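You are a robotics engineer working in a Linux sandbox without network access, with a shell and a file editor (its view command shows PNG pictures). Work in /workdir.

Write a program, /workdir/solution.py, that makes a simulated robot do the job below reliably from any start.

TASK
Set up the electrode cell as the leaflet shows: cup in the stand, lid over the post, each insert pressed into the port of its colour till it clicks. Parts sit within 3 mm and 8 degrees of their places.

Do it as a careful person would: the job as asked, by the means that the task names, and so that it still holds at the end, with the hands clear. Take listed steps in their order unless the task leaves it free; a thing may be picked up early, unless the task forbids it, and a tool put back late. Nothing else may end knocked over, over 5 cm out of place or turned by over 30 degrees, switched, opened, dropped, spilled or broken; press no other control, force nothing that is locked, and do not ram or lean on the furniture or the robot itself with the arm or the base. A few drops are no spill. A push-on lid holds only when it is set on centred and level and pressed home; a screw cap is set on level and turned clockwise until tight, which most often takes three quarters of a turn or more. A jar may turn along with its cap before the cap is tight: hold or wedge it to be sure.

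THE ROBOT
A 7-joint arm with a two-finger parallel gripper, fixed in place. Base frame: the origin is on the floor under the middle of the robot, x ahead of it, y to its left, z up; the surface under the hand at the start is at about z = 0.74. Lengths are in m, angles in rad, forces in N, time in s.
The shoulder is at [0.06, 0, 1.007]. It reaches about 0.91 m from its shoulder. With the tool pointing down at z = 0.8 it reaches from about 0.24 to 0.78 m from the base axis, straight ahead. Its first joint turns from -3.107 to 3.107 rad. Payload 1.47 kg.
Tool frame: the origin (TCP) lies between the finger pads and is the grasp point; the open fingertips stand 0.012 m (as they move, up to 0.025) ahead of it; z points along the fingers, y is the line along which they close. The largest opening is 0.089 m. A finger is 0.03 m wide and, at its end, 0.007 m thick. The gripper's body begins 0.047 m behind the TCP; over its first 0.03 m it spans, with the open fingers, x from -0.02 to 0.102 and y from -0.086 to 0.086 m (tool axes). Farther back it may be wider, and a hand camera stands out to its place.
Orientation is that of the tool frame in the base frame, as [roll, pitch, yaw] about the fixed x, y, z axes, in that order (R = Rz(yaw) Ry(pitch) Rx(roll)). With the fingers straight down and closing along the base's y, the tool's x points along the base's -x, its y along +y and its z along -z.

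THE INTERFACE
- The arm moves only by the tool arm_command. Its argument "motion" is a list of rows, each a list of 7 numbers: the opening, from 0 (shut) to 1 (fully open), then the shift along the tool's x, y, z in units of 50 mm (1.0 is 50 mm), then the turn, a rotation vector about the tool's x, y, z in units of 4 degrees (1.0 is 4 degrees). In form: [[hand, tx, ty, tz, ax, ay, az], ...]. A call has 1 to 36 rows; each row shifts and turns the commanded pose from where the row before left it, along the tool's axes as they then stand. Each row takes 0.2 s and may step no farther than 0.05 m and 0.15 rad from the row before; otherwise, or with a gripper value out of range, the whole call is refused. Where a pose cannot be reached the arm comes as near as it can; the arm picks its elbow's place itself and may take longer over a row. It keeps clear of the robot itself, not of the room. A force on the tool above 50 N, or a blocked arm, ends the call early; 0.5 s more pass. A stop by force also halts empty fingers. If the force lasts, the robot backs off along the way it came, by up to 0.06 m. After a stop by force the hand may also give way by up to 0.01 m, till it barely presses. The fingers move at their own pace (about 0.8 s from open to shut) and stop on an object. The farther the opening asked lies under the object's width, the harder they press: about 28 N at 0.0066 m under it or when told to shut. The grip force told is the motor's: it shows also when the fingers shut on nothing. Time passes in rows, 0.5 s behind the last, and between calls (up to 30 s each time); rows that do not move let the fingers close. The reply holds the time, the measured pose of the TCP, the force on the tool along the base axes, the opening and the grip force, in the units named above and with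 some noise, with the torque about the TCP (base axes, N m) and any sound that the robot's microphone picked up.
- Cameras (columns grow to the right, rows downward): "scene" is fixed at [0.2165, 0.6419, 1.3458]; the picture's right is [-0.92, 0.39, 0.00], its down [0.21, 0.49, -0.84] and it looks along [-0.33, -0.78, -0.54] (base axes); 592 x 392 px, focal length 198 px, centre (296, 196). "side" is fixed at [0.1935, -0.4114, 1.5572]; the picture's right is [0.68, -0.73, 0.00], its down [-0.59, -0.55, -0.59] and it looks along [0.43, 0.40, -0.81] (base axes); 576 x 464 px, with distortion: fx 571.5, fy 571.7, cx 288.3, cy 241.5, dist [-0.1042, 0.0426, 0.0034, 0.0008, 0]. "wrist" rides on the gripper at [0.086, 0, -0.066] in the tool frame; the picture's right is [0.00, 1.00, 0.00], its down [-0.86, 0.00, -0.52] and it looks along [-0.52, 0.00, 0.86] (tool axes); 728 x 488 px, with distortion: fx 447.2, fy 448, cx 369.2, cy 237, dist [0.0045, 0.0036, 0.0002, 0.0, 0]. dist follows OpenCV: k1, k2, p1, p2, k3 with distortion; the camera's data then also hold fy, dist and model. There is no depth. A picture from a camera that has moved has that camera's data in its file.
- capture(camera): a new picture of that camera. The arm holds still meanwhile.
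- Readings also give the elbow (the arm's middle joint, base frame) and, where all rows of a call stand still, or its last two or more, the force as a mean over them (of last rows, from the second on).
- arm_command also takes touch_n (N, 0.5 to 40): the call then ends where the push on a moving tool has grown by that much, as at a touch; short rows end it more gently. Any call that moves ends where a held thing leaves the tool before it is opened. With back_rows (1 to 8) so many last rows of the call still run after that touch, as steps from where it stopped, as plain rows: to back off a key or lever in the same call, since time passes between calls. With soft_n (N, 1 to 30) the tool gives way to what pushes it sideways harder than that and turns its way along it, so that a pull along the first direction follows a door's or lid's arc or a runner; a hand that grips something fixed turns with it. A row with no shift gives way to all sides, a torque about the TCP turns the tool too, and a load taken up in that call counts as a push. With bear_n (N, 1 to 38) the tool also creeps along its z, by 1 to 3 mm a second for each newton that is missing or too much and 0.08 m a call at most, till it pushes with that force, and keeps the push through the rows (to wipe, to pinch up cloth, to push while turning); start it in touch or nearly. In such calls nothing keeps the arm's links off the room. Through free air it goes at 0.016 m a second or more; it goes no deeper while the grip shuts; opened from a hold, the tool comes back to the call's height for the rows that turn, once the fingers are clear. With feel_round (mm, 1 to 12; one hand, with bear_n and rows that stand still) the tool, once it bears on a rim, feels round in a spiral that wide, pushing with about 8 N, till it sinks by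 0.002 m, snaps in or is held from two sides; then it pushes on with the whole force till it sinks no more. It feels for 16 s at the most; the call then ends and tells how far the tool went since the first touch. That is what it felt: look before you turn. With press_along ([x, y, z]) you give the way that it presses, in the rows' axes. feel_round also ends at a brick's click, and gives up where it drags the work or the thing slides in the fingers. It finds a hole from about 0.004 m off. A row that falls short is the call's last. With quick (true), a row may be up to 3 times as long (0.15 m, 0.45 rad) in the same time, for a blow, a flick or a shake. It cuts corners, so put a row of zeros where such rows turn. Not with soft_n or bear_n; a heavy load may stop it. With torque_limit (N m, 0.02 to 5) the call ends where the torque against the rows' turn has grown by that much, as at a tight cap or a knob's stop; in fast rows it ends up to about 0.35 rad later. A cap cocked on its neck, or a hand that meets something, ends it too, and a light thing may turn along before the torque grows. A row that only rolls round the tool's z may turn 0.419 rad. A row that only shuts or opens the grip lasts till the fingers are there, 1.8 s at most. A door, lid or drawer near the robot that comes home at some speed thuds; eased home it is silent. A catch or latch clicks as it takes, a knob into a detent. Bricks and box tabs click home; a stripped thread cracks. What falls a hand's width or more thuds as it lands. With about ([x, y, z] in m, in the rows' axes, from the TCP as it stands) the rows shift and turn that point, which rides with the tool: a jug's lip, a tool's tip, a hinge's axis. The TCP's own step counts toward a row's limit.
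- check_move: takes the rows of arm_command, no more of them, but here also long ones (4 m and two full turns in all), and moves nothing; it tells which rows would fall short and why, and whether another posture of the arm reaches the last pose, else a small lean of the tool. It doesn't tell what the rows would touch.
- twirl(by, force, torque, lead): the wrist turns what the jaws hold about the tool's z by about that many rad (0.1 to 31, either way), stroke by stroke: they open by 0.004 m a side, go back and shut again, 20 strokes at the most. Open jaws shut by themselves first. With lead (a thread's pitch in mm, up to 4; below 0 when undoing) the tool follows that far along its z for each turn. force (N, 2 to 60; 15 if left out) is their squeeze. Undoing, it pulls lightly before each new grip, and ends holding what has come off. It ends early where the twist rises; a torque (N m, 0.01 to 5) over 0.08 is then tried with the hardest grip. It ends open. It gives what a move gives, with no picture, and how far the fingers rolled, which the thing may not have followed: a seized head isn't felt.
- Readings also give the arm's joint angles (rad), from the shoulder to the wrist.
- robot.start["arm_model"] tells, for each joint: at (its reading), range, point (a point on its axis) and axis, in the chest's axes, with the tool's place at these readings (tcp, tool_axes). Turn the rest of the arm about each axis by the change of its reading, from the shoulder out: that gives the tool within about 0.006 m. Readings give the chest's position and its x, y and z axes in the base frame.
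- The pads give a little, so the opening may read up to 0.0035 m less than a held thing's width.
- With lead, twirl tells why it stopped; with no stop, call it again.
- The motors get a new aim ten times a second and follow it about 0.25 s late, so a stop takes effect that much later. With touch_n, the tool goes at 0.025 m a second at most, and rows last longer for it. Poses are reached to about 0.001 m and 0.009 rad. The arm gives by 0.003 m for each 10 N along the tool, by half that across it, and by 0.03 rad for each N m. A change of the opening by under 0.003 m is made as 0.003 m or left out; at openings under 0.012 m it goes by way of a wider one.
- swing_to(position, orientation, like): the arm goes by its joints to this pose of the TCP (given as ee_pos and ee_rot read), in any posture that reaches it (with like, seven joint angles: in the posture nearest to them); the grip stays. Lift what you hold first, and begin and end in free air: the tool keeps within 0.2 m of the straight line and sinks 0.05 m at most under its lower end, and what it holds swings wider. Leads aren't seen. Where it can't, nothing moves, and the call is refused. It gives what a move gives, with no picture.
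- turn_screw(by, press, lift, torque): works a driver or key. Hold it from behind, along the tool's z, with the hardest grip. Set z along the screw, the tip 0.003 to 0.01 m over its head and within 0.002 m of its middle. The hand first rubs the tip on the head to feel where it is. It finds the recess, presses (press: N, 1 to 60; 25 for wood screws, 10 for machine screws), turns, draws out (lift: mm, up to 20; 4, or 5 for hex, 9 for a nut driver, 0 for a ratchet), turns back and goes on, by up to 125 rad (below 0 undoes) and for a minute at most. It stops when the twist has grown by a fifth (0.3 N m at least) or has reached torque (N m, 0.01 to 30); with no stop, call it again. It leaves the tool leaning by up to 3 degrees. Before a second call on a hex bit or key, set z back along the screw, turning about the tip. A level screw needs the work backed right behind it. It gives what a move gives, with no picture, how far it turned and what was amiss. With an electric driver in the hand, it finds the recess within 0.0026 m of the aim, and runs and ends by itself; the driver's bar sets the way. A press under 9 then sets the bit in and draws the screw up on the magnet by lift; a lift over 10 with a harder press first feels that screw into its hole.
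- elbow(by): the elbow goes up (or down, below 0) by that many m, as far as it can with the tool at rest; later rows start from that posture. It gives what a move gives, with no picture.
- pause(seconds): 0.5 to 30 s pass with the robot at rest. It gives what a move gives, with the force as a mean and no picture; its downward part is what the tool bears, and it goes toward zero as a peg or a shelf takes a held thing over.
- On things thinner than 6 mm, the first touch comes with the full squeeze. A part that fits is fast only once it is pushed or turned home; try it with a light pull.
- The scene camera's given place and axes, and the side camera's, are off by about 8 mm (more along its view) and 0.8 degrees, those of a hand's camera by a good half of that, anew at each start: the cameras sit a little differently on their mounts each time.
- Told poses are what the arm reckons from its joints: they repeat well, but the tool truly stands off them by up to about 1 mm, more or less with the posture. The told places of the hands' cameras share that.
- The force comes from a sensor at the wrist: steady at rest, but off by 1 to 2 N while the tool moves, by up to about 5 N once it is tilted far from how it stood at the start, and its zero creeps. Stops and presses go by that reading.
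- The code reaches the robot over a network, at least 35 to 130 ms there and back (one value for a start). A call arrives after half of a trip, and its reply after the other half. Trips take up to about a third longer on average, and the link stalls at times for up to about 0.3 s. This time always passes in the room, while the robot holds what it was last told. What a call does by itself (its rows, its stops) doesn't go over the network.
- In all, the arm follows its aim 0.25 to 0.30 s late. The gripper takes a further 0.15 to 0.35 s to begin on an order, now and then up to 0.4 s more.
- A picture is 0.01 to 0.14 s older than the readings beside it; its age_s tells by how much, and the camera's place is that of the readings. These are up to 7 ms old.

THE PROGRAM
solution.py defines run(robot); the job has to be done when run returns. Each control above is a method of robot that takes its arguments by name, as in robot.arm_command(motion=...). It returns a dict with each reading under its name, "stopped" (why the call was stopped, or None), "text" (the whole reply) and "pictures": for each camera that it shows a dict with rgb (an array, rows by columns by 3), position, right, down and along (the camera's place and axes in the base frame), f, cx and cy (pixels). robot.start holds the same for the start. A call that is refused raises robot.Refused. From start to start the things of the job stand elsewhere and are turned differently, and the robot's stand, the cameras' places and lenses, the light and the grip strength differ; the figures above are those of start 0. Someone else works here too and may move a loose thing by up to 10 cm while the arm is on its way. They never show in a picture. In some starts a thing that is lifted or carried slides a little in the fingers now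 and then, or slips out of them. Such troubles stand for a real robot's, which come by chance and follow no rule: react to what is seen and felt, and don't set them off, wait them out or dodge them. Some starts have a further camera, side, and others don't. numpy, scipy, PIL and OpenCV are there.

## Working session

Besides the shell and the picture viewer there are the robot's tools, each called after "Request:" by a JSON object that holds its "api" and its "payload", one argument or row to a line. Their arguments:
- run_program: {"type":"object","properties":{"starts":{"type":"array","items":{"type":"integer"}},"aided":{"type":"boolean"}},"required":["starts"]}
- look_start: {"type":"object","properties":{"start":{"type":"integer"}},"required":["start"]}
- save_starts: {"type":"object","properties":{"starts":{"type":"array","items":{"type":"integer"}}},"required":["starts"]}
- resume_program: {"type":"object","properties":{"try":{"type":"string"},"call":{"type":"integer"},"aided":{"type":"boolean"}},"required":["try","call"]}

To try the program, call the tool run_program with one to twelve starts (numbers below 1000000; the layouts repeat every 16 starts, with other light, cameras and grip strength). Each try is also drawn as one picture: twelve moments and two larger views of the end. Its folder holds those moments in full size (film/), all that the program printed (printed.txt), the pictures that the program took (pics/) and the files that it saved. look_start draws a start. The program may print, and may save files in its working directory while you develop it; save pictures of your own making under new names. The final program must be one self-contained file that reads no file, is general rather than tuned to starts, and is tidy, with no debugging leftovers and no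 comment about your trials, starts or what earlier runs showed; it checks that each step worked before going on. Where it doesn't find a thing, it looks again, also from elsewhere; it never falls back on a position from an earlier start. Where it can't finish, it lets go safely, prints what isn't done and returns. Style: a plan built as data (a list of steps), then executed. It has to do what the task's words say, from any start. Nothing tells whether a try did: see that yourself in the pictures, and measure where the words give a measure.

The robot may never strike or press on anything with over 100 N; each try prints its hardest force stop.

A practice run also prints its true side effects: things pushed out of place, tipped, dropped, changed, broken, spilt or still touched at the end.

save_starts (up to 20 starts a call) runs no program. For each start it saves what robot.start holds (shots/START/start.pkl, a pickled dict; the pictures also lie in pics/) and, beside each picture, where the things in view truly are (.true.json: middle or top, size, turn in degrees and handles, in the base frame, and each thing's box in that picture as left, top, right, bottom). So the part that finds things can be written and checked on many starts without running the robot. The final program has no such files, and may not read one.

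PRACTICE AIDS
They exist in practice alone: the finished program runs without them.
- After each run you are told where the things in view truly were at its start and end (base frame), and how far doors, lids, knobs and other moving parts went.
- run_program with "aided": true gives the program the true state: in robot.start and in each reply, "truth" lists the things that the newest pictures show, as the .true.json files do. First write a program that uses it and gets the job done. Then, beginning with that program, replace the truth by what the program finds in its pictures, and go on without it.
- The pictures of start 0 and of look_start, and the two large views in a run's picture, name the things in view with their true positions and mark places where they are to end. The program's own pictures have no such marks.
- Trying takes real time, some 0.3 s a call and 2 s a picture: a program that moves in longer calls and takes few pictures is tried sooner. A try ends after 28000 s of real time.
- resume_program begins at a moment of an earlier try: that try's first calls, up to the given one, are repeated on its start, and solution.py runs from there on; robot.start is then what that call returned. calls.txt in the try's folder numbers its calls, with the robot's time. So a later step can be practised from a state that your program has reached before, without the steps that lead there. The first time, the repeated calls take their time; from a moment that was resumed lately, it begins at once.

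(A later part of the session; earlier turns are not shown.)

View /workdir/dev/a.png

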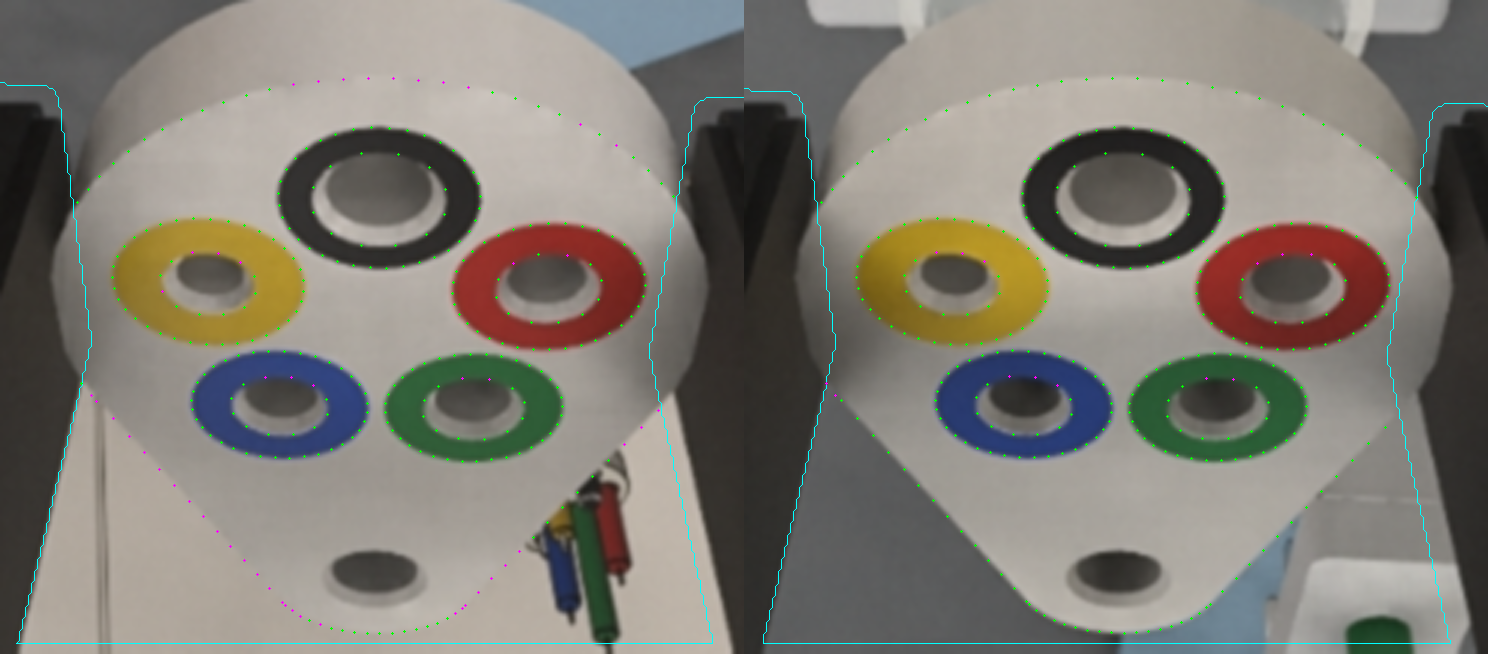

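Request:
{"api": "run_program", "payload": {
  "starts": [0],
  "aided": true
}}

```text
start 0: the program ran to its end; ended at 346 s after 242 calls; force stops 0; side effects: none; picture: runs/006_start0/film.png
truly, at the start (base frame, m): cell stand middle [0.562, -0.027, 0.797], turned 176.0 degrees; glass cell cup middle [0.573, 0.269, 0.783], turned 103.0 degrees; cell lid middle [0.598, 0.128, 0.757], turned -105.0 degrees; port stopper middle [0.583, -0.34, 0.816], turned -98.0 degrees; gas inlet tube middle [0.588, -0.304, 0.803], turned -98.0 degrees; counter electrode middle [0.593, -0.269, 0.812], turned -98.0 degrees; reference electrode middle [0.598, -0.233, 0.819], turned -98.0 degrees; working electrode middle [0.602, -0.197, 0.827], turned -98.0 degrees; cell parts board middle [0.61, 0.218, 0.744], turned -79.0 degrees; cell leaflet middle [0.808, 0.031, 0.873], turned -90.0 degrees; electrode holder middle [0.593, -0.269, 0.778], turned -98.0 degrees
truly, at the end (base frame, m): cell stand middle [0.489, 0.035, 0.797], turned 177.0 degrees; glass cell cup middle [0.49, 0.04, 0.797], turned -107.0 degrees; cell lid middle [0.489, 0.028, 0.834], turned 176.0 degrees; port stopper middle [0.491, 0.056, 0.844], turned 0.0 degrees; gas inlet tube middle [0.475, 0.046, 0.832], turned -4.0 degrees; counter electrode middle [0.505, 0.044, 0.841], turned -4.0 degrees; reference electrode middle [0.48, 0.028, 0.848], turned -3.0 degrees; working electrode middle [0.498, 0.027, 0.856], turned -13.0 degrees; cell parts board middle [0.61, 0.219, 0.744], turned -79.0 degrees; cell leaflet middle [0.808, 0.031, 0.873], turned -90.0 degrees; electrode holder middle [0.591, -0.269, 0.778], turned -98.0 degrees
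________________________________________________________________________________________________________________________________________________________________________________________________________________________________________________________________________________________________________________________________________________________________________________________________________________________________________________________________________________________________________________________________________________________________________________________________________________________________________________________________________________________________________________________________________________________________________________________________________________________________________________________________________________________________________________________________________________________________________________________________________________________________________________________________________________________________________________________________________________________________________________________________________________________________________________________________________________________________________________________________________________________________________________________________________________________________________________________________________________________________________________________________________________________________________________________________________________________________________________________________________________________________________________________________________________________________________________________________________________________________________________________________________________________________________________________________________________________________________________________________________________________________________________________________________________________________________________________________________________________________________________________________________________________________________________________________________________________________________________________________________________________________________________________________________________________________________________________________________________________________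___________________________________________________________________________________________________
```

```bash
cd /workdir; cat src/1_geometry.py; cat src/3_arm.py
```

```text
"""Sets up the electrode cell: cup in the stand, lid over the post, five inserts in their ports.

All seeing is done with the wrist camera: outlines of the known parts are fitted to the edges
in its pictures. Poses are 4x4 matrices in the base frame; lengths are in m.
"""
import itertools
from collections import namedtuple

import cv2
import numpy as np
from scipy.spatial.transform import Rotation

# ---------------------------------------------------------------- the parts

BENCH_Z = 0.74
BOARD_HEIGHT = 0.008

# Stand: origin in the middle of the ring's floor, y toward the post.
PLATE_HALF, PLATE_SHIFT, PLATE_HEIGHT = 0.0597, 0.005, 0.022
RING_OUTER, RING_INNER, RING_HEIGHT = 0.035, 0.0286, 0.0205
POST_OFFSET, POST_RADIUS, POST_HEIGHT = 0.043, 0.0038, 0.092

# Cup: origin in the middle of the rim.
CUP_RADIUS, CUP_BORE, CUP_HEIGHT = 0.0276, 0.0249, 0.070

# Lid: origin on the top face amid the ports, y toward the hole for the post.
LID_RADIUS, TAB_RADIUS, LID_HEIGHT, LID_FLANGE = 0.029, 0.011, 0.019, 0.012
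PORT_CIRCLE, PORT_RADIUS = 0.0155, 0.0083

# Inserts: origin under the head, where it rests on the rack or the lid.
HEAD_RADIUS = 0.0064
RACK_HEIGHT, RACK_PITCH = 0.0755, 0.036
Insert = namedtuple("Insert", "head stem stem_radius pin port_angle port_bore hue")
INSERTS = {
    "black": Insert(0.016, 0.016, 0.0040, 0.000, 270, 0.0056, None),
    "yellow": Insert(0.030, 0.064, 0.0020, 0.009, 342, 0.0042, 50),
    "red": Insert(0.044, 0.060, 0.0028, 0.009, 198, 0.0046, 0),
    "blue": Insert(0.058, 0.060, 0.0028, 0.009, 54, 0.0046, 224),
    "green": Insert(0.072, 0.060, 0.0028, 0.009, 126, 0.0048, 135),
}
COLOURS = [name for name, part in INSERTS.items() if part.hue is not None]

# ---------------------------------------------------------------- geometry

X, Y, UP = np.eye(3)
FINGERS_DOWN = np.diag([-1.0, 1.0, -1.0])


class Trouble(Exception):
    """A step did not go as it should."""


def unit(v):
    return v / (np.linalg.norm(v, axis=-1, keepdims=True) + 1e-12)


def wrap(angle):
    return (angle + np.pi) % (2 * np.pi) - np.pi


def turn(vector):
    return cv2.Rodrigues(np.asarray(vector, float))[0]


def turn_vector(rotation):
    return Rotation.from_matrix(rotation).as_rotvec()


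def turn_onto(a, b):
    """The least rotation that takes direction a to direction b."""
    axis = np.cross(a, b)
    return turn(unit(axis) * np.arctan2(np.linalg.norm(axis), a @ b))


def pose(place=(0, 0, 0), rotation=None):
    out = np.eye(4)
    out[:3, 3] = place
    if rotation is not None:
        out[:3, :3] = rotation
    return out


def inverse(frame):
    return pose(-frame[:3, 3] @ frame[:3, :3], frame[:3, :3].T)


def carry(frame, points):
    return np.asarray(points) @ frame[:3, :3].T + frame[:3, 3]


def shifted(frame, by):
    return pose(frame[:3, 3] + by, frame[:3, :3])


def nudged(frame, change):
    """The frame shifted by change[:3] and turned about its origin by change[3:]."""
    return pose(frame[:3, 3] + change[:3], turn(change[3:]) @ frame[:3, :3])


def distance(a, b):
    return float(np.linalg.norm(a[:3, 3] - b[:3, 3]))


def angle_between(a, b):
    return float(np.linalg.norm(turn_vector(a[:3, :3].T @ b[:3, :3])))


def tilt(frame):
    return float(np.arccos(np.clip(frame[2, 2], -1, 1)))


def heading(frame):
    """The turn about the vertical, read from the frame's y axis."""
    return float(np.arctan2(-frame[0, 1], frame[1, 1]))


def level(frame):
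    return pose(frame[:3, 3], turn_onto(frame[:3, 2], UP) @ frame[:3, :3])


def spoke(angle):
    angle = np.asarray(angle, float)
    return np.stack([np.cos(angle), np.sin(angle), np.zeros_like(angle)], -1)


def box(xs, ys, zs):
    return np.array(list(itertools.product(xs, ys, zs)))


def rod(radius, low, high, centre=(0, 0, 0)):
    """Points round both ends of a cylinder along z."""
    rim = radius * spoke(np.arange(12) * np.pi / 6) + centre
    return np.vstack([rim + low * UP, rim + high * UP])


def port(colour):
    return pose(PORT_CIRCLE * spoke(np.radians(INSERTS[colour].port_angle)))


def fingertip(opening):
    """How far the fingertips stand ahead of the TCP; they swing on 55 mm links."""
    return np.sqrt(0.055 ** 2 - (opening / 2 - 0.009) ** 2) - 0.030


def finger_boxes(opening):
    """The fingers' pads, backs and knuckles as boxes in the tool frame: (x, y, z) ranges."""
    tip, inner = fingertip(opening), opening / 2
    parts = [(0.0155, 0.007, tip - 0.014, tip), (0.0155, 0.012, tip - 0.040, tip - 0.014),
             (0.0185, 0.024, tip - 0.060, tip - 0.036)]
    return [((-half, half), tuple(sorted((side * inner, side * (inner + thick)))), (back, front))
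            for side in (-1, 1) for half, thick, back, front in parts]


# ---------------------------------------------------------------- the arm

FULL_OPENING = 0.0888
UPPER_ARM, FOREARM, FOREARM_SKEW = 0.2977, 0.3512, 0.2225
WRIST_BACK, WRIST_ASIDE, ROLL_LIMIT = 0.247, 0.076, 3.054


def tool_pose(reading):
    return pose(reading["ee_pos"], Rotation.from_euler("xyz", reading["ee_rot"]).as_matrix())


def hand_axes(yaw, lean=0.0):
    """Fingers down, the camera's side toward yaw, the fingertips leaning that way by lean."""
    return turn(yaw * UP) @ turn(-lean * Y) @ np.diag([1.0, -1.0, -1.0])


class Arm:
    """Moves the tool to poses in the base frame and keeps the latest readings."""

    def __init__(self, robot):
        self.robot, self.reading, self.mount = robot, robot.start, Mount()
        self.shoulder = np.add(robot.start["chest position"], robot.start["arm_model"]["point"][0])
        self.aim, self.hand, self.sounds = self.tool, self.opening / FULL_OPENING, ""
        self.first_view = View(robot.start["pictures"]["wrist"], self.mount, self.tool, self.opening)
        self.camera_seat = inverse(self.tool) @ self.first_view.told

    @property
    def tool(self):
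        return tool_pose(self.reading)

    @property
    def opening(self):
        return self.reading["grip_width"]

    @property
    def force(self):
        return np.array(self.reading.get("mean force", self.reading["force"]), float)

    def bearing(self, point):
        return float(np.arctan2(*(point - self.shoulder)[1::-1]))

    def posture(self, tool):
        """With the elbow up: how much farther the arm could stretch, and the last joint's angle."""
        along = tool[:3, 2]
        flange = tool[:3, 3] - WRIST_BACK * along - self.shoulder
        forearm = flange
        for _ in range(2):
            aside = unit(forearm - (forearm @ along) * along)
            wrist = flange - WRIST_ASIDE * aside
            span = np.linalg.norm(wrist)
            cosine = (span ** 2 + FOREARM ** 2 - UPPER_ARM ** 2) / (2 * span * FOREARM)
            dip = np.arccos(np.clip(cosine, -1, 1)) - FOREARM_SKEW
            forearm = turn(dip * unit(np.cross(UP, wrist))) @ wrist
        return UPPER_ARM + FOREARM - span, np.arctan2(np.cross(aside, tool[:3, 0]) @ along, aside @ tool[:3, 0])

    def strain(self, tool):
        """0 for an easy pose, rising toward the limits of stretch and roll, 1 or more beyond them."""
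        spare, roll = self.posture(tool)
        return max((0.03 - spare) / 0.024, (abs(roll) - 2.3) / 0.5, 0.0)

    def rows_to(self, target, step):
        """Rows along the straight line, turning the way round that the last joint allows."""
        start = self.aim
        roll_now = self.reading["joint angles"][6]
        roll_then = np.clip(self.posture(target)[1] + wrap(roll_now - self.posture(start)[1]) / 2, -np.pi, np.pi)
        wanted = roll_now - roll_then + self.bearing(target[:3, 3]) - self.bearing(start[:3, 3])
        yaw = wanted + wrap(heading(target) - heading(start) - wanted)
        rest = turn_vector(start[:3, :3].T @ turn(-yaw * UP) @ target[:3, :3])
        shift = target[:3, 3] - start[:3, 3]
        count = max(1, int(np.ceil(max(np.linalg.norm(shift) / step, (abs(yaw) + np.linalg.norm(rest)) / 0.13))))
        axes = [turn(yaw * UP * i / count) @ start[:3, :3] @ turn(rest * i / count) for i in range(count + 1)]
        return [[self.hand, *(shift @ a / count / 0.05), *(turn_vector(a.T @ b) / np.radians(4))]
                for a, b in zip(axes, axes[1:])]

    def still(self, count):
        return [[self.hand, 0, 0, 0, 0, 0, 0]] * count

    def send(self, rows, **options):
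        """Runs the rows; tells why they were stopped, if they were."""
        for first in range(0, len(rows), 36):
            motion = [[float(v) for v in row] for row in rows[first:first + 36]]
            self.reading = self.robot.arm_command(motion=motion, **options)
            self.sounds += " ".join(line for line in self.reading["text"].splitlines() if "click" in line)
            if self.reading["stopped"] or "out of reach" in self.reading["text"]:
                self.aim = self.tool
                return self.reading["stopped"] or "out of reach"
        return None

    def move(self, target, step=0.04, **options):
        """Moves in a straight line; tells why it did not arrive, if it did not."""
        stop = self.send(self.rows_to(target, step) + self.still(1), **options)
        if stop is None and (distance(self.tool, target) > 0.02 or angle_between(self.tool, target) > 0.08):
            stop = "fell short"
        self.aim = self.tool if stop else target
        return stop

    def go(self, target, step=0.04):
        """Moves through free air; it is trouble not to arrive."""
        stop = self.move(target, step)
        if stop and "force" not in stop:
            stop = self.move(target, step)
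        if stop or distance(self.tool, target) > 0.005:
            self.aim = self.tool
            raise Trouble(f"the hand did not get to its place ({stop})")

    def feel_to(self, target, force, step=0.004):
        """Moves slowly; tells whether it met something on the way."""
        return self.move(target, step, touch_n=force) is not None

    def grip(self, opening):
        self.hand = float(np.clip(opening / FULL_OPENING, 0, 1))
        self.send(self.still(2))

    def look(self):
        return View(self.robot.capture(camera="wrist")["pictures"]["wrist"], self.mount, self.tool, self.opening)

    def viewpoint(self, point, yaw, lean, range_):
        """The tool pose that shows the point in mid-picture, tipped toward the robot if reach asks it."""
        axes, pivot = hand_axes(yaw, lean), spoke(self.bearing(point) - np.pi / 2)
        focus = carry(self.camera_seat, np.array([0, -0.08, 1]) * range_)
        options = [turn(tip * pivot) @ axes for tip in np.arange(0, 0.7, 0.05)]
        options = [pose(point - rotation @ focus, rotation) for rotation in options]
        return next((tool for tool in options if self.posture(tool)[0] > 0.02), options[-1])


def hand_boxes(opening):
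    tip = fingertip(opening)
    links = ((-0.02, 0.02), (-opening / 2 - 0.042, opening / 2 + 0.042), (-0.05, tip - 0.05))
    body, camera = ((-0.04, 0.04), (-0.086, 0.086), (-0.2, -0.047)), ((0, 0.104), (-0.045, 0.045), (-0.2, -0.047))
    sides = [(links[0], span, links[2]) for span in ((links[1][0], -opening / 2), (opening / 2, links[1][1]))]
    return np.array(finger_boxes(opening) + sides + [body, camera])


def clearance(tool, boxes, points):
    """The least distance from the hand to any of these points."""
    if not len(points):
        return 1.0
    local = carry(inverse(tool), points)[:, None]
    outside = np.maximum(boxes[:, :, 0] - local, local - boxes[:, :, 1])
    return float((np.linalg.norm(np.maximum(outside, 0), axis=2) + np.minimum(outside.max(2), 0)).min())


def lowest(tool, boxes):
    """The height of the hand's lowest corner."""
    return float(tool[2, 3] + (boxes * tool[2, :3, None]).min(2).sum(1).min())
```

```bash
cd /workdir; cat src/2_vision.py
```

```text
# ---------------------------------------------------------------- pictures

class Mount:
    """Where the wrist camera truly sits, relative to its told pose."""

    def __init__(self):
        self.offset = np.eye(4)


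class View:
    """One wrist picture with its camera model and the pixels that the fingers hide."""

    def __init__(self, picture, mount, tool, opening):
        rgb = picture["rgb"].astype(np.float32)
        grey = np.median(rgb[: rgb.shape[0] * 2 // 3: 4, ::4].reshape(-1, 3), axis=0)
        self.image = cv2.GaussianBlur(rgb * (grey.mean() / np.maximum(grey, 1)).astype(np.float32), (0, 0), 0.7)
        left, _, right = np.linalg.svd(np.column_stack([picture[k] for k in ("right", "down", "along")]))
        self.told = pose(picture["position"], left @ right)
        self.focal = np.array([picture["f"], picture.get("fy", picture["f"])])
        self.centre = np.array([picture["cx"], picture["cy"]]) - 0.5
        self.lens = np.array(picture.get("dist", np.zeros(5)), float)
        self.mount, self.tool, self.opening = mount, tool, opening
        self.clear = np.zeros(rgb.shape[:2], np.uint8)
        self.clear[3:-3, 3:-3] = 1
        for ranges in finger_boxes(opening):
            self.hide(carry(tool, box(*ranges)))

    @property
    def camera(self):
        return self.told @ self.mount.offset

    def project(self, points, camera=None):
        q = carry(inverse(self.camera if camera is None else camera), points)
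        depth = np.maximum(q[..., 2], 0.01)
        x, y = np.clip(q[..., 0] / depth, -3, 3), np.clip(q[..., 1] / depth, -3, 3)
        k1, k2, p1, p2, k3 = self.lens
        r2 = x * x + y * y
        gain = 1 + r2 * (k1 + r2 * (k2 + r2 * k3))
        bent = np.stack([x * gain + 2 * p1 * x * y + p2 * (r2 + 2 * x * x),
                         y * gain + 2 * p2 * x * y + p1 * (r2 + 2 * y * y)], -1)
        return bent * self.focal + self.centre

    def on_plane(self, pixels, z):
        """Where the rays of these pixels meet the level plane at height z."""
        flat = (np.asarray(pixels, float).reshape(-1, 1, 2) - self.centre) / self.focal
        flat = cv2.undistortPoints(flat, np.eye(3), self.lens).reshape(-1, 2)
        rays = np.column_stack([flat, np.ones(len(flat))]) @ self.camera[:3, :3].T
        eye = self.camera[:3, 3]
        return eye + rays * ((z - eye[2]) / np.minimum(rays[:, 2:], -0.05))

    def scale_at(self, point):
        """Pixels per metre at this point."""
        return self.focal[0] / max(carry(inverse(self.camera), point)[2], 0.01)

    def hide(self, points):
        """Marks the outline of this convex body as hiding what lies behind it."""
        hull = cv2.convexHull(np.round(self.project(points)).astype(np.int32))
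        cv2.fillConvexPoly(self.clear, hull, 0)
        cv2.polylines(self.clear, [hull], True, 0, 5)

    def sees(self, pixels):
        height, width = self.clear.shape
        return self.clear[np.clip(np.round(pixels[..., 1]), 0, height - 1).astype(int),
                          np.clip(np.round(pixels[..., 0]), 0, width - 1).astype(int)] > 0

    def sample(self, pixels):
        return cv2.remap(self.image, pixels.astype(np.float32), None, cv2.INTER_CUBIC,
                         borderMode=cv2.BORDER_REPLICATE)

    def plan(self, z, cell):
        """The picture's brightness redrawn from straight above at height z, with each cell's place."""
        height, width = self.clear.shape
        corners = self.on_plane(box((0, width), (0, height), (0,))[:, :2], z)
        eye = self.camera[:3, 3]
        low, high = np.maximum(corners.min(0), eye - 0.55), np.minimum(corners.max(0), eye + 0.55)
        xs, ys = np.meshgrid(np.arange(low[0], high[0], cell), np.arange(low[1], high[1], cell))
        places = np.dstack([xs, ys, np.full_like(xs, z)])
        pixels = self.project(places)
        return self.sample(pixels).mean(2), self.sees(pixels), places

    def blobs(self, colour):
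        """The pixels of each patch of an insert's colour."""
        hue, saturation, value = cv2.split(cv2.cvtColor(self.image, cv2.COLOR_RGB2HSV))
        off = np.abs((hue - INSERTS[colour].hue + 180) % 360 - 180)
        spread = {"yellow": 14, "red": 20, "blue": 14, "green": 35}[colour]
        mask = (off < spread) & (saturation > (0.33 if colour == "yellow" else 0.2)) & (saturation * value > 18)
        count, labels, stats, _ = cv2.connectedComponentsWithStats((mask & (self.clear > 0)).astype(np.uint8))
        return [np.argwhere(labels[top:top + rows, left:left + columns] == i)[:, ::-1] + (left, top)
                for i, (left, top, columns, rows, area) in enumerate(stats) if i and area >= 25]


# ---------------------------------------------------------------- outlines
# An outline gives, for an eye in the part's frame, rows of: a point on a visible edge, the
# direction across the edge, the direction along it, and how the colour changes across it.

BRIGHTER, DARKER, EITHER = np.ones(3), -np.ones(3), np.zeros(3)


def edge(points, across, along, change):
    return np.hstack(np.broadcast_arrays(points, across, along, change))


def circle(centre, radius, change, count=36, arc=(0, 360)):
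    out = spoke(np.radians(arc[0] + (np.arange(count) + 0.5) / count * (arc[1] - arc[0])))
    return edge(centre + radius * out, out, np.cross(UP, out), change)


def segment(start, end, across, change, count):
    points = np.linspace(start, end, count)
    return edge(points, across, unit(points[-1] - points[0]), change)


def facing(rows, eye):
    """How squarely each edge's wall faces the eye, from -1 to 1."""
    return (unit(eye - rows[:, :3]) * rows[:, 3:6]).sum(1)


def flanks(centre, radius, low, high, eye, change, count):
    """The two side edges of a cylinder along z."""
    toward = (eye - centre)[:2]
    half = np.arccos(min(radius / (np.linalg.norm(toward) + 1e-9), 1.0))
    outs = spoke(np.arctan2(toward[1], toward[0]) + np.array([half, -half]))
    rows = np.vstack([segment(centre + radius * out + low * UP, centre + radius * out + high * UP, out, change, count)
                      for out in outs])
    return rows if np.linalg.norm(toward) > 3 * radius else rows[:0]


def crossing(rows, eye, z):
    """How far from the z axis the line of sight of each edge point passes height z."""
    rays = rows[:, :3] - eye
    return np.linalg.norm((eye + rays * ((z - eye[2]) / rays[:, 2:3]))[:, :2], axis=1)


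def lid_outline(eye, filled=()):
    slant = np.degrees(np.arcsin((LID_RADIUS - TAB_RADIUS) / POST_OFFSET))
    rows = [circle(0 * UP, LID_RADIUS, DARKER, 60, (180 - slant, 360 + slant)),
            circle(POST_OFFSET * Y, TAB_RADIUS, DARKER, 18, (slant, 180 - slant))]
    for out in spoke(np.radians([slant, 180 - slant])):
        rows.append(segment(LID_RADIUS * out, POST_OFFSET * Y + TAB_RADIUS * out, out, DARKER, 14))
    for colour, part in INSERTS.items():
        rows.append(circle(port(colour)[:3, 3], PORT_RADIUS, BRIGHTER))
        if colour not in filled:
            rows.append(circle(port(colour)[:3, 3], part.port_bore, DARKER, 12))
    return np.vstack(rows)


def cup_outline(eye):
    return np.vstack([circle(0 * UP, CUP_RADIUS, DARKER, 72), circle(0 * UP, CUP_BORE, BRIGHTER, 72)])


def plate_outline(eye):
    rows = []
    for out in spoke(np.arange(4) * np.pi / 2):
        middle, half = PLATE_SHIFT * Y + PLATE_HALF * out - 0.001 * UP, 0.05 * np.cross(UP, out)
        side = segment(middle - half, middle + half, out, DARKER, 24)
        near = facing(side, eye) > 0.15
        side[near, 2] = 0.001 - PLATE_HEIGHT
        rows.append(side[near | (facing(side, eye) < 0)])
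    return np.vstack(rows)


def stand_outline(eye, empty=True):
    top, foot = circle(RING_HEIGHT * UP, RING_OUTER, BRIGHTER, 60), circle(0 * UP, RING_OUTER, BRIGHTER, 60)
    rows = [plate_outline(eye), top[facing(top, eye) < 0], foot[facing(foot, eye) > 0.05],
            flanks(POST_OFFSET * Y, POST_RADIUS, 0.03, POST_HEIGHT - 0.005, eye, EITHER, 24)]
    if empty:
        lip = circle((RING_HEIGHT - 0.001) * UP, RING_INNER, DARKER, 60)
        floor = circle(0 * UP, RING_INNER, DARKER, 60)
        rows += [lip[crossing(lip, eye, 0) < RING_INNER - 0.002],
                 floor[crossing(floor, eye, RING_HEIGHT) < RING_INNER - 0.002]]
    return np.vstack(rows)


def paler(colour):
    """The change of colour on leaving an insert's head."""
    if INSERTS[colour].hue is None:
        return BRIGHTER
    rgb = cv2.cvtColor(np.float32([[[INSERTS[colour].hue, 1, 1]]]), cv2.COLOR_HSV2RGB)[0, 0]
    return rgb.mean() - rgb


def head_outline(colour, eye):
    head, change = INSERTS[colour].head - 0.0005, paler(colour)
    foot, top = circle(0 * UP, HEAD_RADIUS, change), circle(head * UP, HEAD_RADIUS, change)
    sign = np.sign(eye[2] - head / 2)
    return np.vstack([flanks(0 * UP, HEAD_RADIUS, 0.001, head - 0.001, eye, change, 20),
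                      foot[sign * facing(foot, eye) > 0.03], top[sign * facing(top, eye) < -0.03]])


# ---------------------------------------------------------------- fitting outlines to edges

def find_edges(view, outline, frame, reach):
    """Looks across each visible edge point, reach pixels each way, for the picture's own edge."""
    rows = outline(carry(inverse(frame), view.camera[:3, 3]))
    pixels = view.project(carry(frame, rows[:, :3]))
    visible = view.sees(pixels)
    rows, pixels = rows[visible], pixels[visible]
    if not len(rows):
        return np.zeros((0, 3)), np.zeros((0, 2)), np.zeros((0, 2)), np.zeros(0, bool)
    along = view.project(carry(frame, rows[:, :3] + 1e-4 * rows[:, 6:9])) - pixels
    across = view.project(carry(frame, rows[:, :3] + 1e-4 * rows[:, 3:6])) - pixels
    normal = unit(along[:, ::-1] * (1, -1))
    normal *= np.where((normal * across).sum(1, keepdims=True) < 0, -1, 1)
    steps = np.arange(-reach - 1, reach + 1.01, 0.5)
    profile = view.sample(pixels[:, None] + steps[:, None] * normal[:, None])
    slope, steps = profile[:, 2:] - profile[:, :-2], steps[1:-1]
    strength = np.linalg.norm(slope, axis=2) * ((slope * rows[:, None, 9:]).sum(2) >= 0)
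    before, here, after = strength[:, :-2], strength[:, 1:-1], strength[:, 2:]
    peaks = np.where((here >= before) & (here >= after), here, 0)
    best = np.argmax(np.sqrt(peaks) * np.exp(-0.5 * (steps[1:-1] / (1.3 * reach)) ** 2), axis=1)
    before, here, after, peak = (a[np.arange(len(rows)), best] for a in (before, here, after, peaks))
    offset = steps[1:-1][best] + 0.25 * np.clip((before - after) / np.minimum(before - 2 * here + after, -1e-6), -1, 1)
    return rows[:, :3], pixels + offset[:, None] * normal, normal, peak > 7


def robust_solve(misfit, start, spread, noise, rounds=4):
    """Gauss-Newton with Cauchy weights and a Gaussian prior about zero."""
    value = start.copy()
    for _ in range(rounds):
        errors = misfit(value)
        slopes = np.column_stack([(misfit(value + 1e-5 * step) - errors) / 1e-5 for step in np.eye(len(value))])
        weighted = slopes.T / (1 + (errors / noise) ** 2) / noise ** 2
        value -= np.linalg.solve(weighted @ slopes + np.diag(spread ** -2.0), weighted @ errors + value / spread ** 2)
    return value


FREE = np.array([0.02, 0.02, 0.02, 0.5, 0.5, 0.5])
UPRIGHT = np.array([0.02, 0.02, 0.002, 1e-4, 1e-4, 0.5])
Sighting = namedtuple("Sighting", "frame support count")


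def fit(views, outline, guess, spread, reaches=(6, 3, 2), mount=None):
    """Fits a part's pose to its edges; support is the share of its outline that lies on edges.

    spread tells how far the pose may stray from the guess, along and about the guess's own
    axes. With a mount given, the camera's place on the hand is fitted too.
    """
    spread = np.concatenate([spread, [0.008] * 3 + [0.015] * 3]) if mount else np.asarray(spread, float)
    value, offset = np.zeros(len(spread)), views[0].mount.offset

    def unpack(v):
        return guess @ nudged(np.eye(4), v[:6]), offset @ nudged(np.eye(4), v[6:]) if mount else offset

    def misfit(v):
        frame, seat = unpack(v)
        return np.concatenate([((view.project(carry(frame, points), view.told @ seat) - pixels) * normal).sum(1)[ok]
                               for view, (points, pixels, normal, ok) in zip(views, edges)])

    for reach in reaches:
        edges = [find_edges(view, outline, unpack(value)[0], reach) for view in views]
        value = robust_solve(misfit, value, spread, max(0.4, reach / 4))
        if mount:
            mount.offset = unpack(value)[1]
    count = sum(len(ok) for *_, ok in edges)
    return Sighting(unpack(value)[0], float((np.abs(misfit(value)) < 0.9).sum() / max(count, 1)), count)


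# ---------------------------------------------------------------- finding the parts

def best_of(sightings, support, count):
    good = [s for s in sightings if s.support >= support and s.count >= count]
    return max(good, key=lambda s: s.support * np.sqrt(s.count), default=None)


def peaks_of(score, places, number, apart):
    """The places of the highest scores, at least apart cells from each other."""
    score, out = score.copy(), []
    for _ in range(number):
        _, _, _, (column, row) = cv2.minMaxLoc(score)
        out.append((places[row, column], (row, column)))
        cv2.circle(score, (column, row), apart, float(score.min()), -1)
    return out


def find_lid(view, z=BENCH_Z + BOARD_HEIGHT + LID_HEIGHT, most_tilt=0.6):
    """Finds the lid, top face about at height z, by the pattern of its coloured rings."""
    rings = []
    for colour in COLOURS:
        for pixels in view.blobs(colour):
            places = view.on_plane(pixels, z)
            middle = (places.min(0) + places.max(0)) / 2
            if 0.5 < np.linalg.norm(places - middle, axis=1).max() / PORT_RADIUS < 1.8:
                rings.append((colour, middle))
    sightings = []
    for (first, a), (second, b) in itertools.combinations(rings, 2):
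        side = port(second)[:3, 3] - port(first)[:3, 3]
        if first == second or not 0.65 < np.linalg.norm(b - a) / np.linalg.norm(side) < 1.45:
            continue
        if any(np.linalg.norm(s.frame[:3, 3] - a) < 0.03 and s.support > 0.7 for s in sightings):
            continue
        rotation = turn_onto(unit(side), unit(b - a))
        guess = pose((a + b) / 2 - rotation @ (port(first)[:3, 3] + side / 2), rotation)
        matched = [(port(c)[:3, 3], p) for c, p in rings if np.linalg.norm((guess @ port(c))[:3, 3] - p) < 0.009]
        if len(matched) < 3:
            continue
        points, pixels = np.array([m[0] for m in matched]), view.project(np.array([m[1] for m in matched]))
        change = robust_solve(lambda v: (view.project(carry(nudged(guess, v), points)) - pixels).ravel(),
                              np.zeros(6), np.array([0.02, 0.02, 0.01, 0.2, 0.2, 0.5]), 1.0, 8)
        sightings.append(fit([view], lid_outline, nudged(guess, change), FREE, (5, 4, 3, 2)))
    return best_of([s for s in sightings if tilt(s.frame) < most_tilt and abs(s.frame[2, 3] - z) < 0.04], 0.6, 150)


def find_cup(view, z=BENCH_Z + BOARD_HEIGHT + CUP_HEIGHT - 0.003):
    """Finds the cup, rim about at height z, by its rim: a thin bright ring."""
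    cell = 0.001
    grey, seen, places = view.plan(z, cell)
    ridge = cv2.morphologyEx(grey, cv2.MORPH_TOPHAT, cv2.getStructuringElement(cv2.MORPH_ELLIPSE, (7, 7)))
    ridge = np.minimum(ridge, 25) * seen
    slopes = [0 * X] + list(0.2 * spoke(np.arange(8) * np.pi / 4))
    rim, scores = (CUP_RADIUS + CUP_BORE) / 2 / cell * spoke(np.linspace(0, 2 * np.pi, 200)), []
    for slope in slopes:
        kernel = np.zeros((81, 81), np.float32)
        points = np.round(rim + np.outer(rim @ slope, unit(slope)) * 0.7 * np.sign(slope @ (X + 0.3 * Y)) + 40)
        kernel[points[:, 1].astype(int), points[:, 0].astype(int)] = 1
        kernel = cv2.GaussianBlur(kernel / kernel.sum(), (0, 0), 0.8) - cv2.GaussianBlur(kernel / kernel.sum(), (0, 0), 5)
        scores.append(cv2.filter2D(ridge, -1, kernel))
    sightings = []
    for place, _ in peaks_of(np.max(scores, axis=0), places, 3, 20):
        for slope in slopes[:1] + slopes[1::2]:
            sightings.append(fit([view], cup_outline, pose(place, turn(slope)), [0.02, 0.02, 0.01, 0.3, 0.3, 1e-4],
                                 (6, 4, 3, 2)))
            if sightings[-1].support > 0.85:
                break
    return best_of([s for s in sightings if tilt(s.frame) < 0.6 and abs(s.frame[2, 3] - z) < 0.03], 0.55, 80)


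def find_stand(view, empty=True):
    """Finds the stand by its dark ring, then its turn by the plate and the post."""
    cell, floor = 0.002, BENCH_Z + PLATE_HEIGHT
    grey, seen, places = view.plan(floor + RING_HEIGHT * 0.8, cell)
    grey = np.where(seen, grey, np.median(grey[seen]))
    radius = np.hypot(*np.mgrid[-28:29, -28:29]) * cell
    ring, around = (radius > RING_INNER) & (radius < RING_OUTER), (radius > 0.041) & (radius < 0.052)
    score = cv2.filter2D(grey, -1, (around / around.sum() - ring / ring.sum()).astype(np.float32))

    def outline(eye):
        return stand_outline(eye, empty)

    sightings = []
    for place, _ in peaks_of(score, places, 3, 20):
        trials = [fit([view], outline, pose((*place[:2], floor), turn(angle * UP)), UPRIGHT, (8,))
                  for angle in np.arange(16) * np.pi / 8]
        for trial in sorted(trials, key=lambda s: -s.support)[:4]:
            sightings.append(fit([view], outline, trial.frame, UPRIGHT))
        if best_of(sightings, 0.7, 150):
            break
    return best_of(sightings, 0.55, 130)


def find_standing(view, colour, z=BENCH_Z + RACK_HEIGHT):
    """Finds a coloured insert that stands upright with the foot of its head at height z."""
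    sightings = []
    for pixels in view.blobs(colour):
        middle = view.on_plane(pixels.mean(0), z + INSERTS[colour].head / 2)[0]
        area = len(pixels) / view.scale_at(middle) ** 2
        if 0.5 * np.pi * HEAD_RADIUS ** 2 < area < 3 * HEAD_RADIUS * (INSERTS[colour].head + 0.02):
            sightings.append(fit_standing(view, colour, pose((*middle[:2], z)), (8, 5, 3, 2)))
    return best_of(sightings, 0.6, 40)


def fit_standing(view, colour, guess, reaches=(6, 3, 2)):
    return fit([view], lambda eye: head_outline(colour, eye), guess, [0.01, 0.01, 0.0005, 1e-4, 1e-4, 1e-4], reaches)
```

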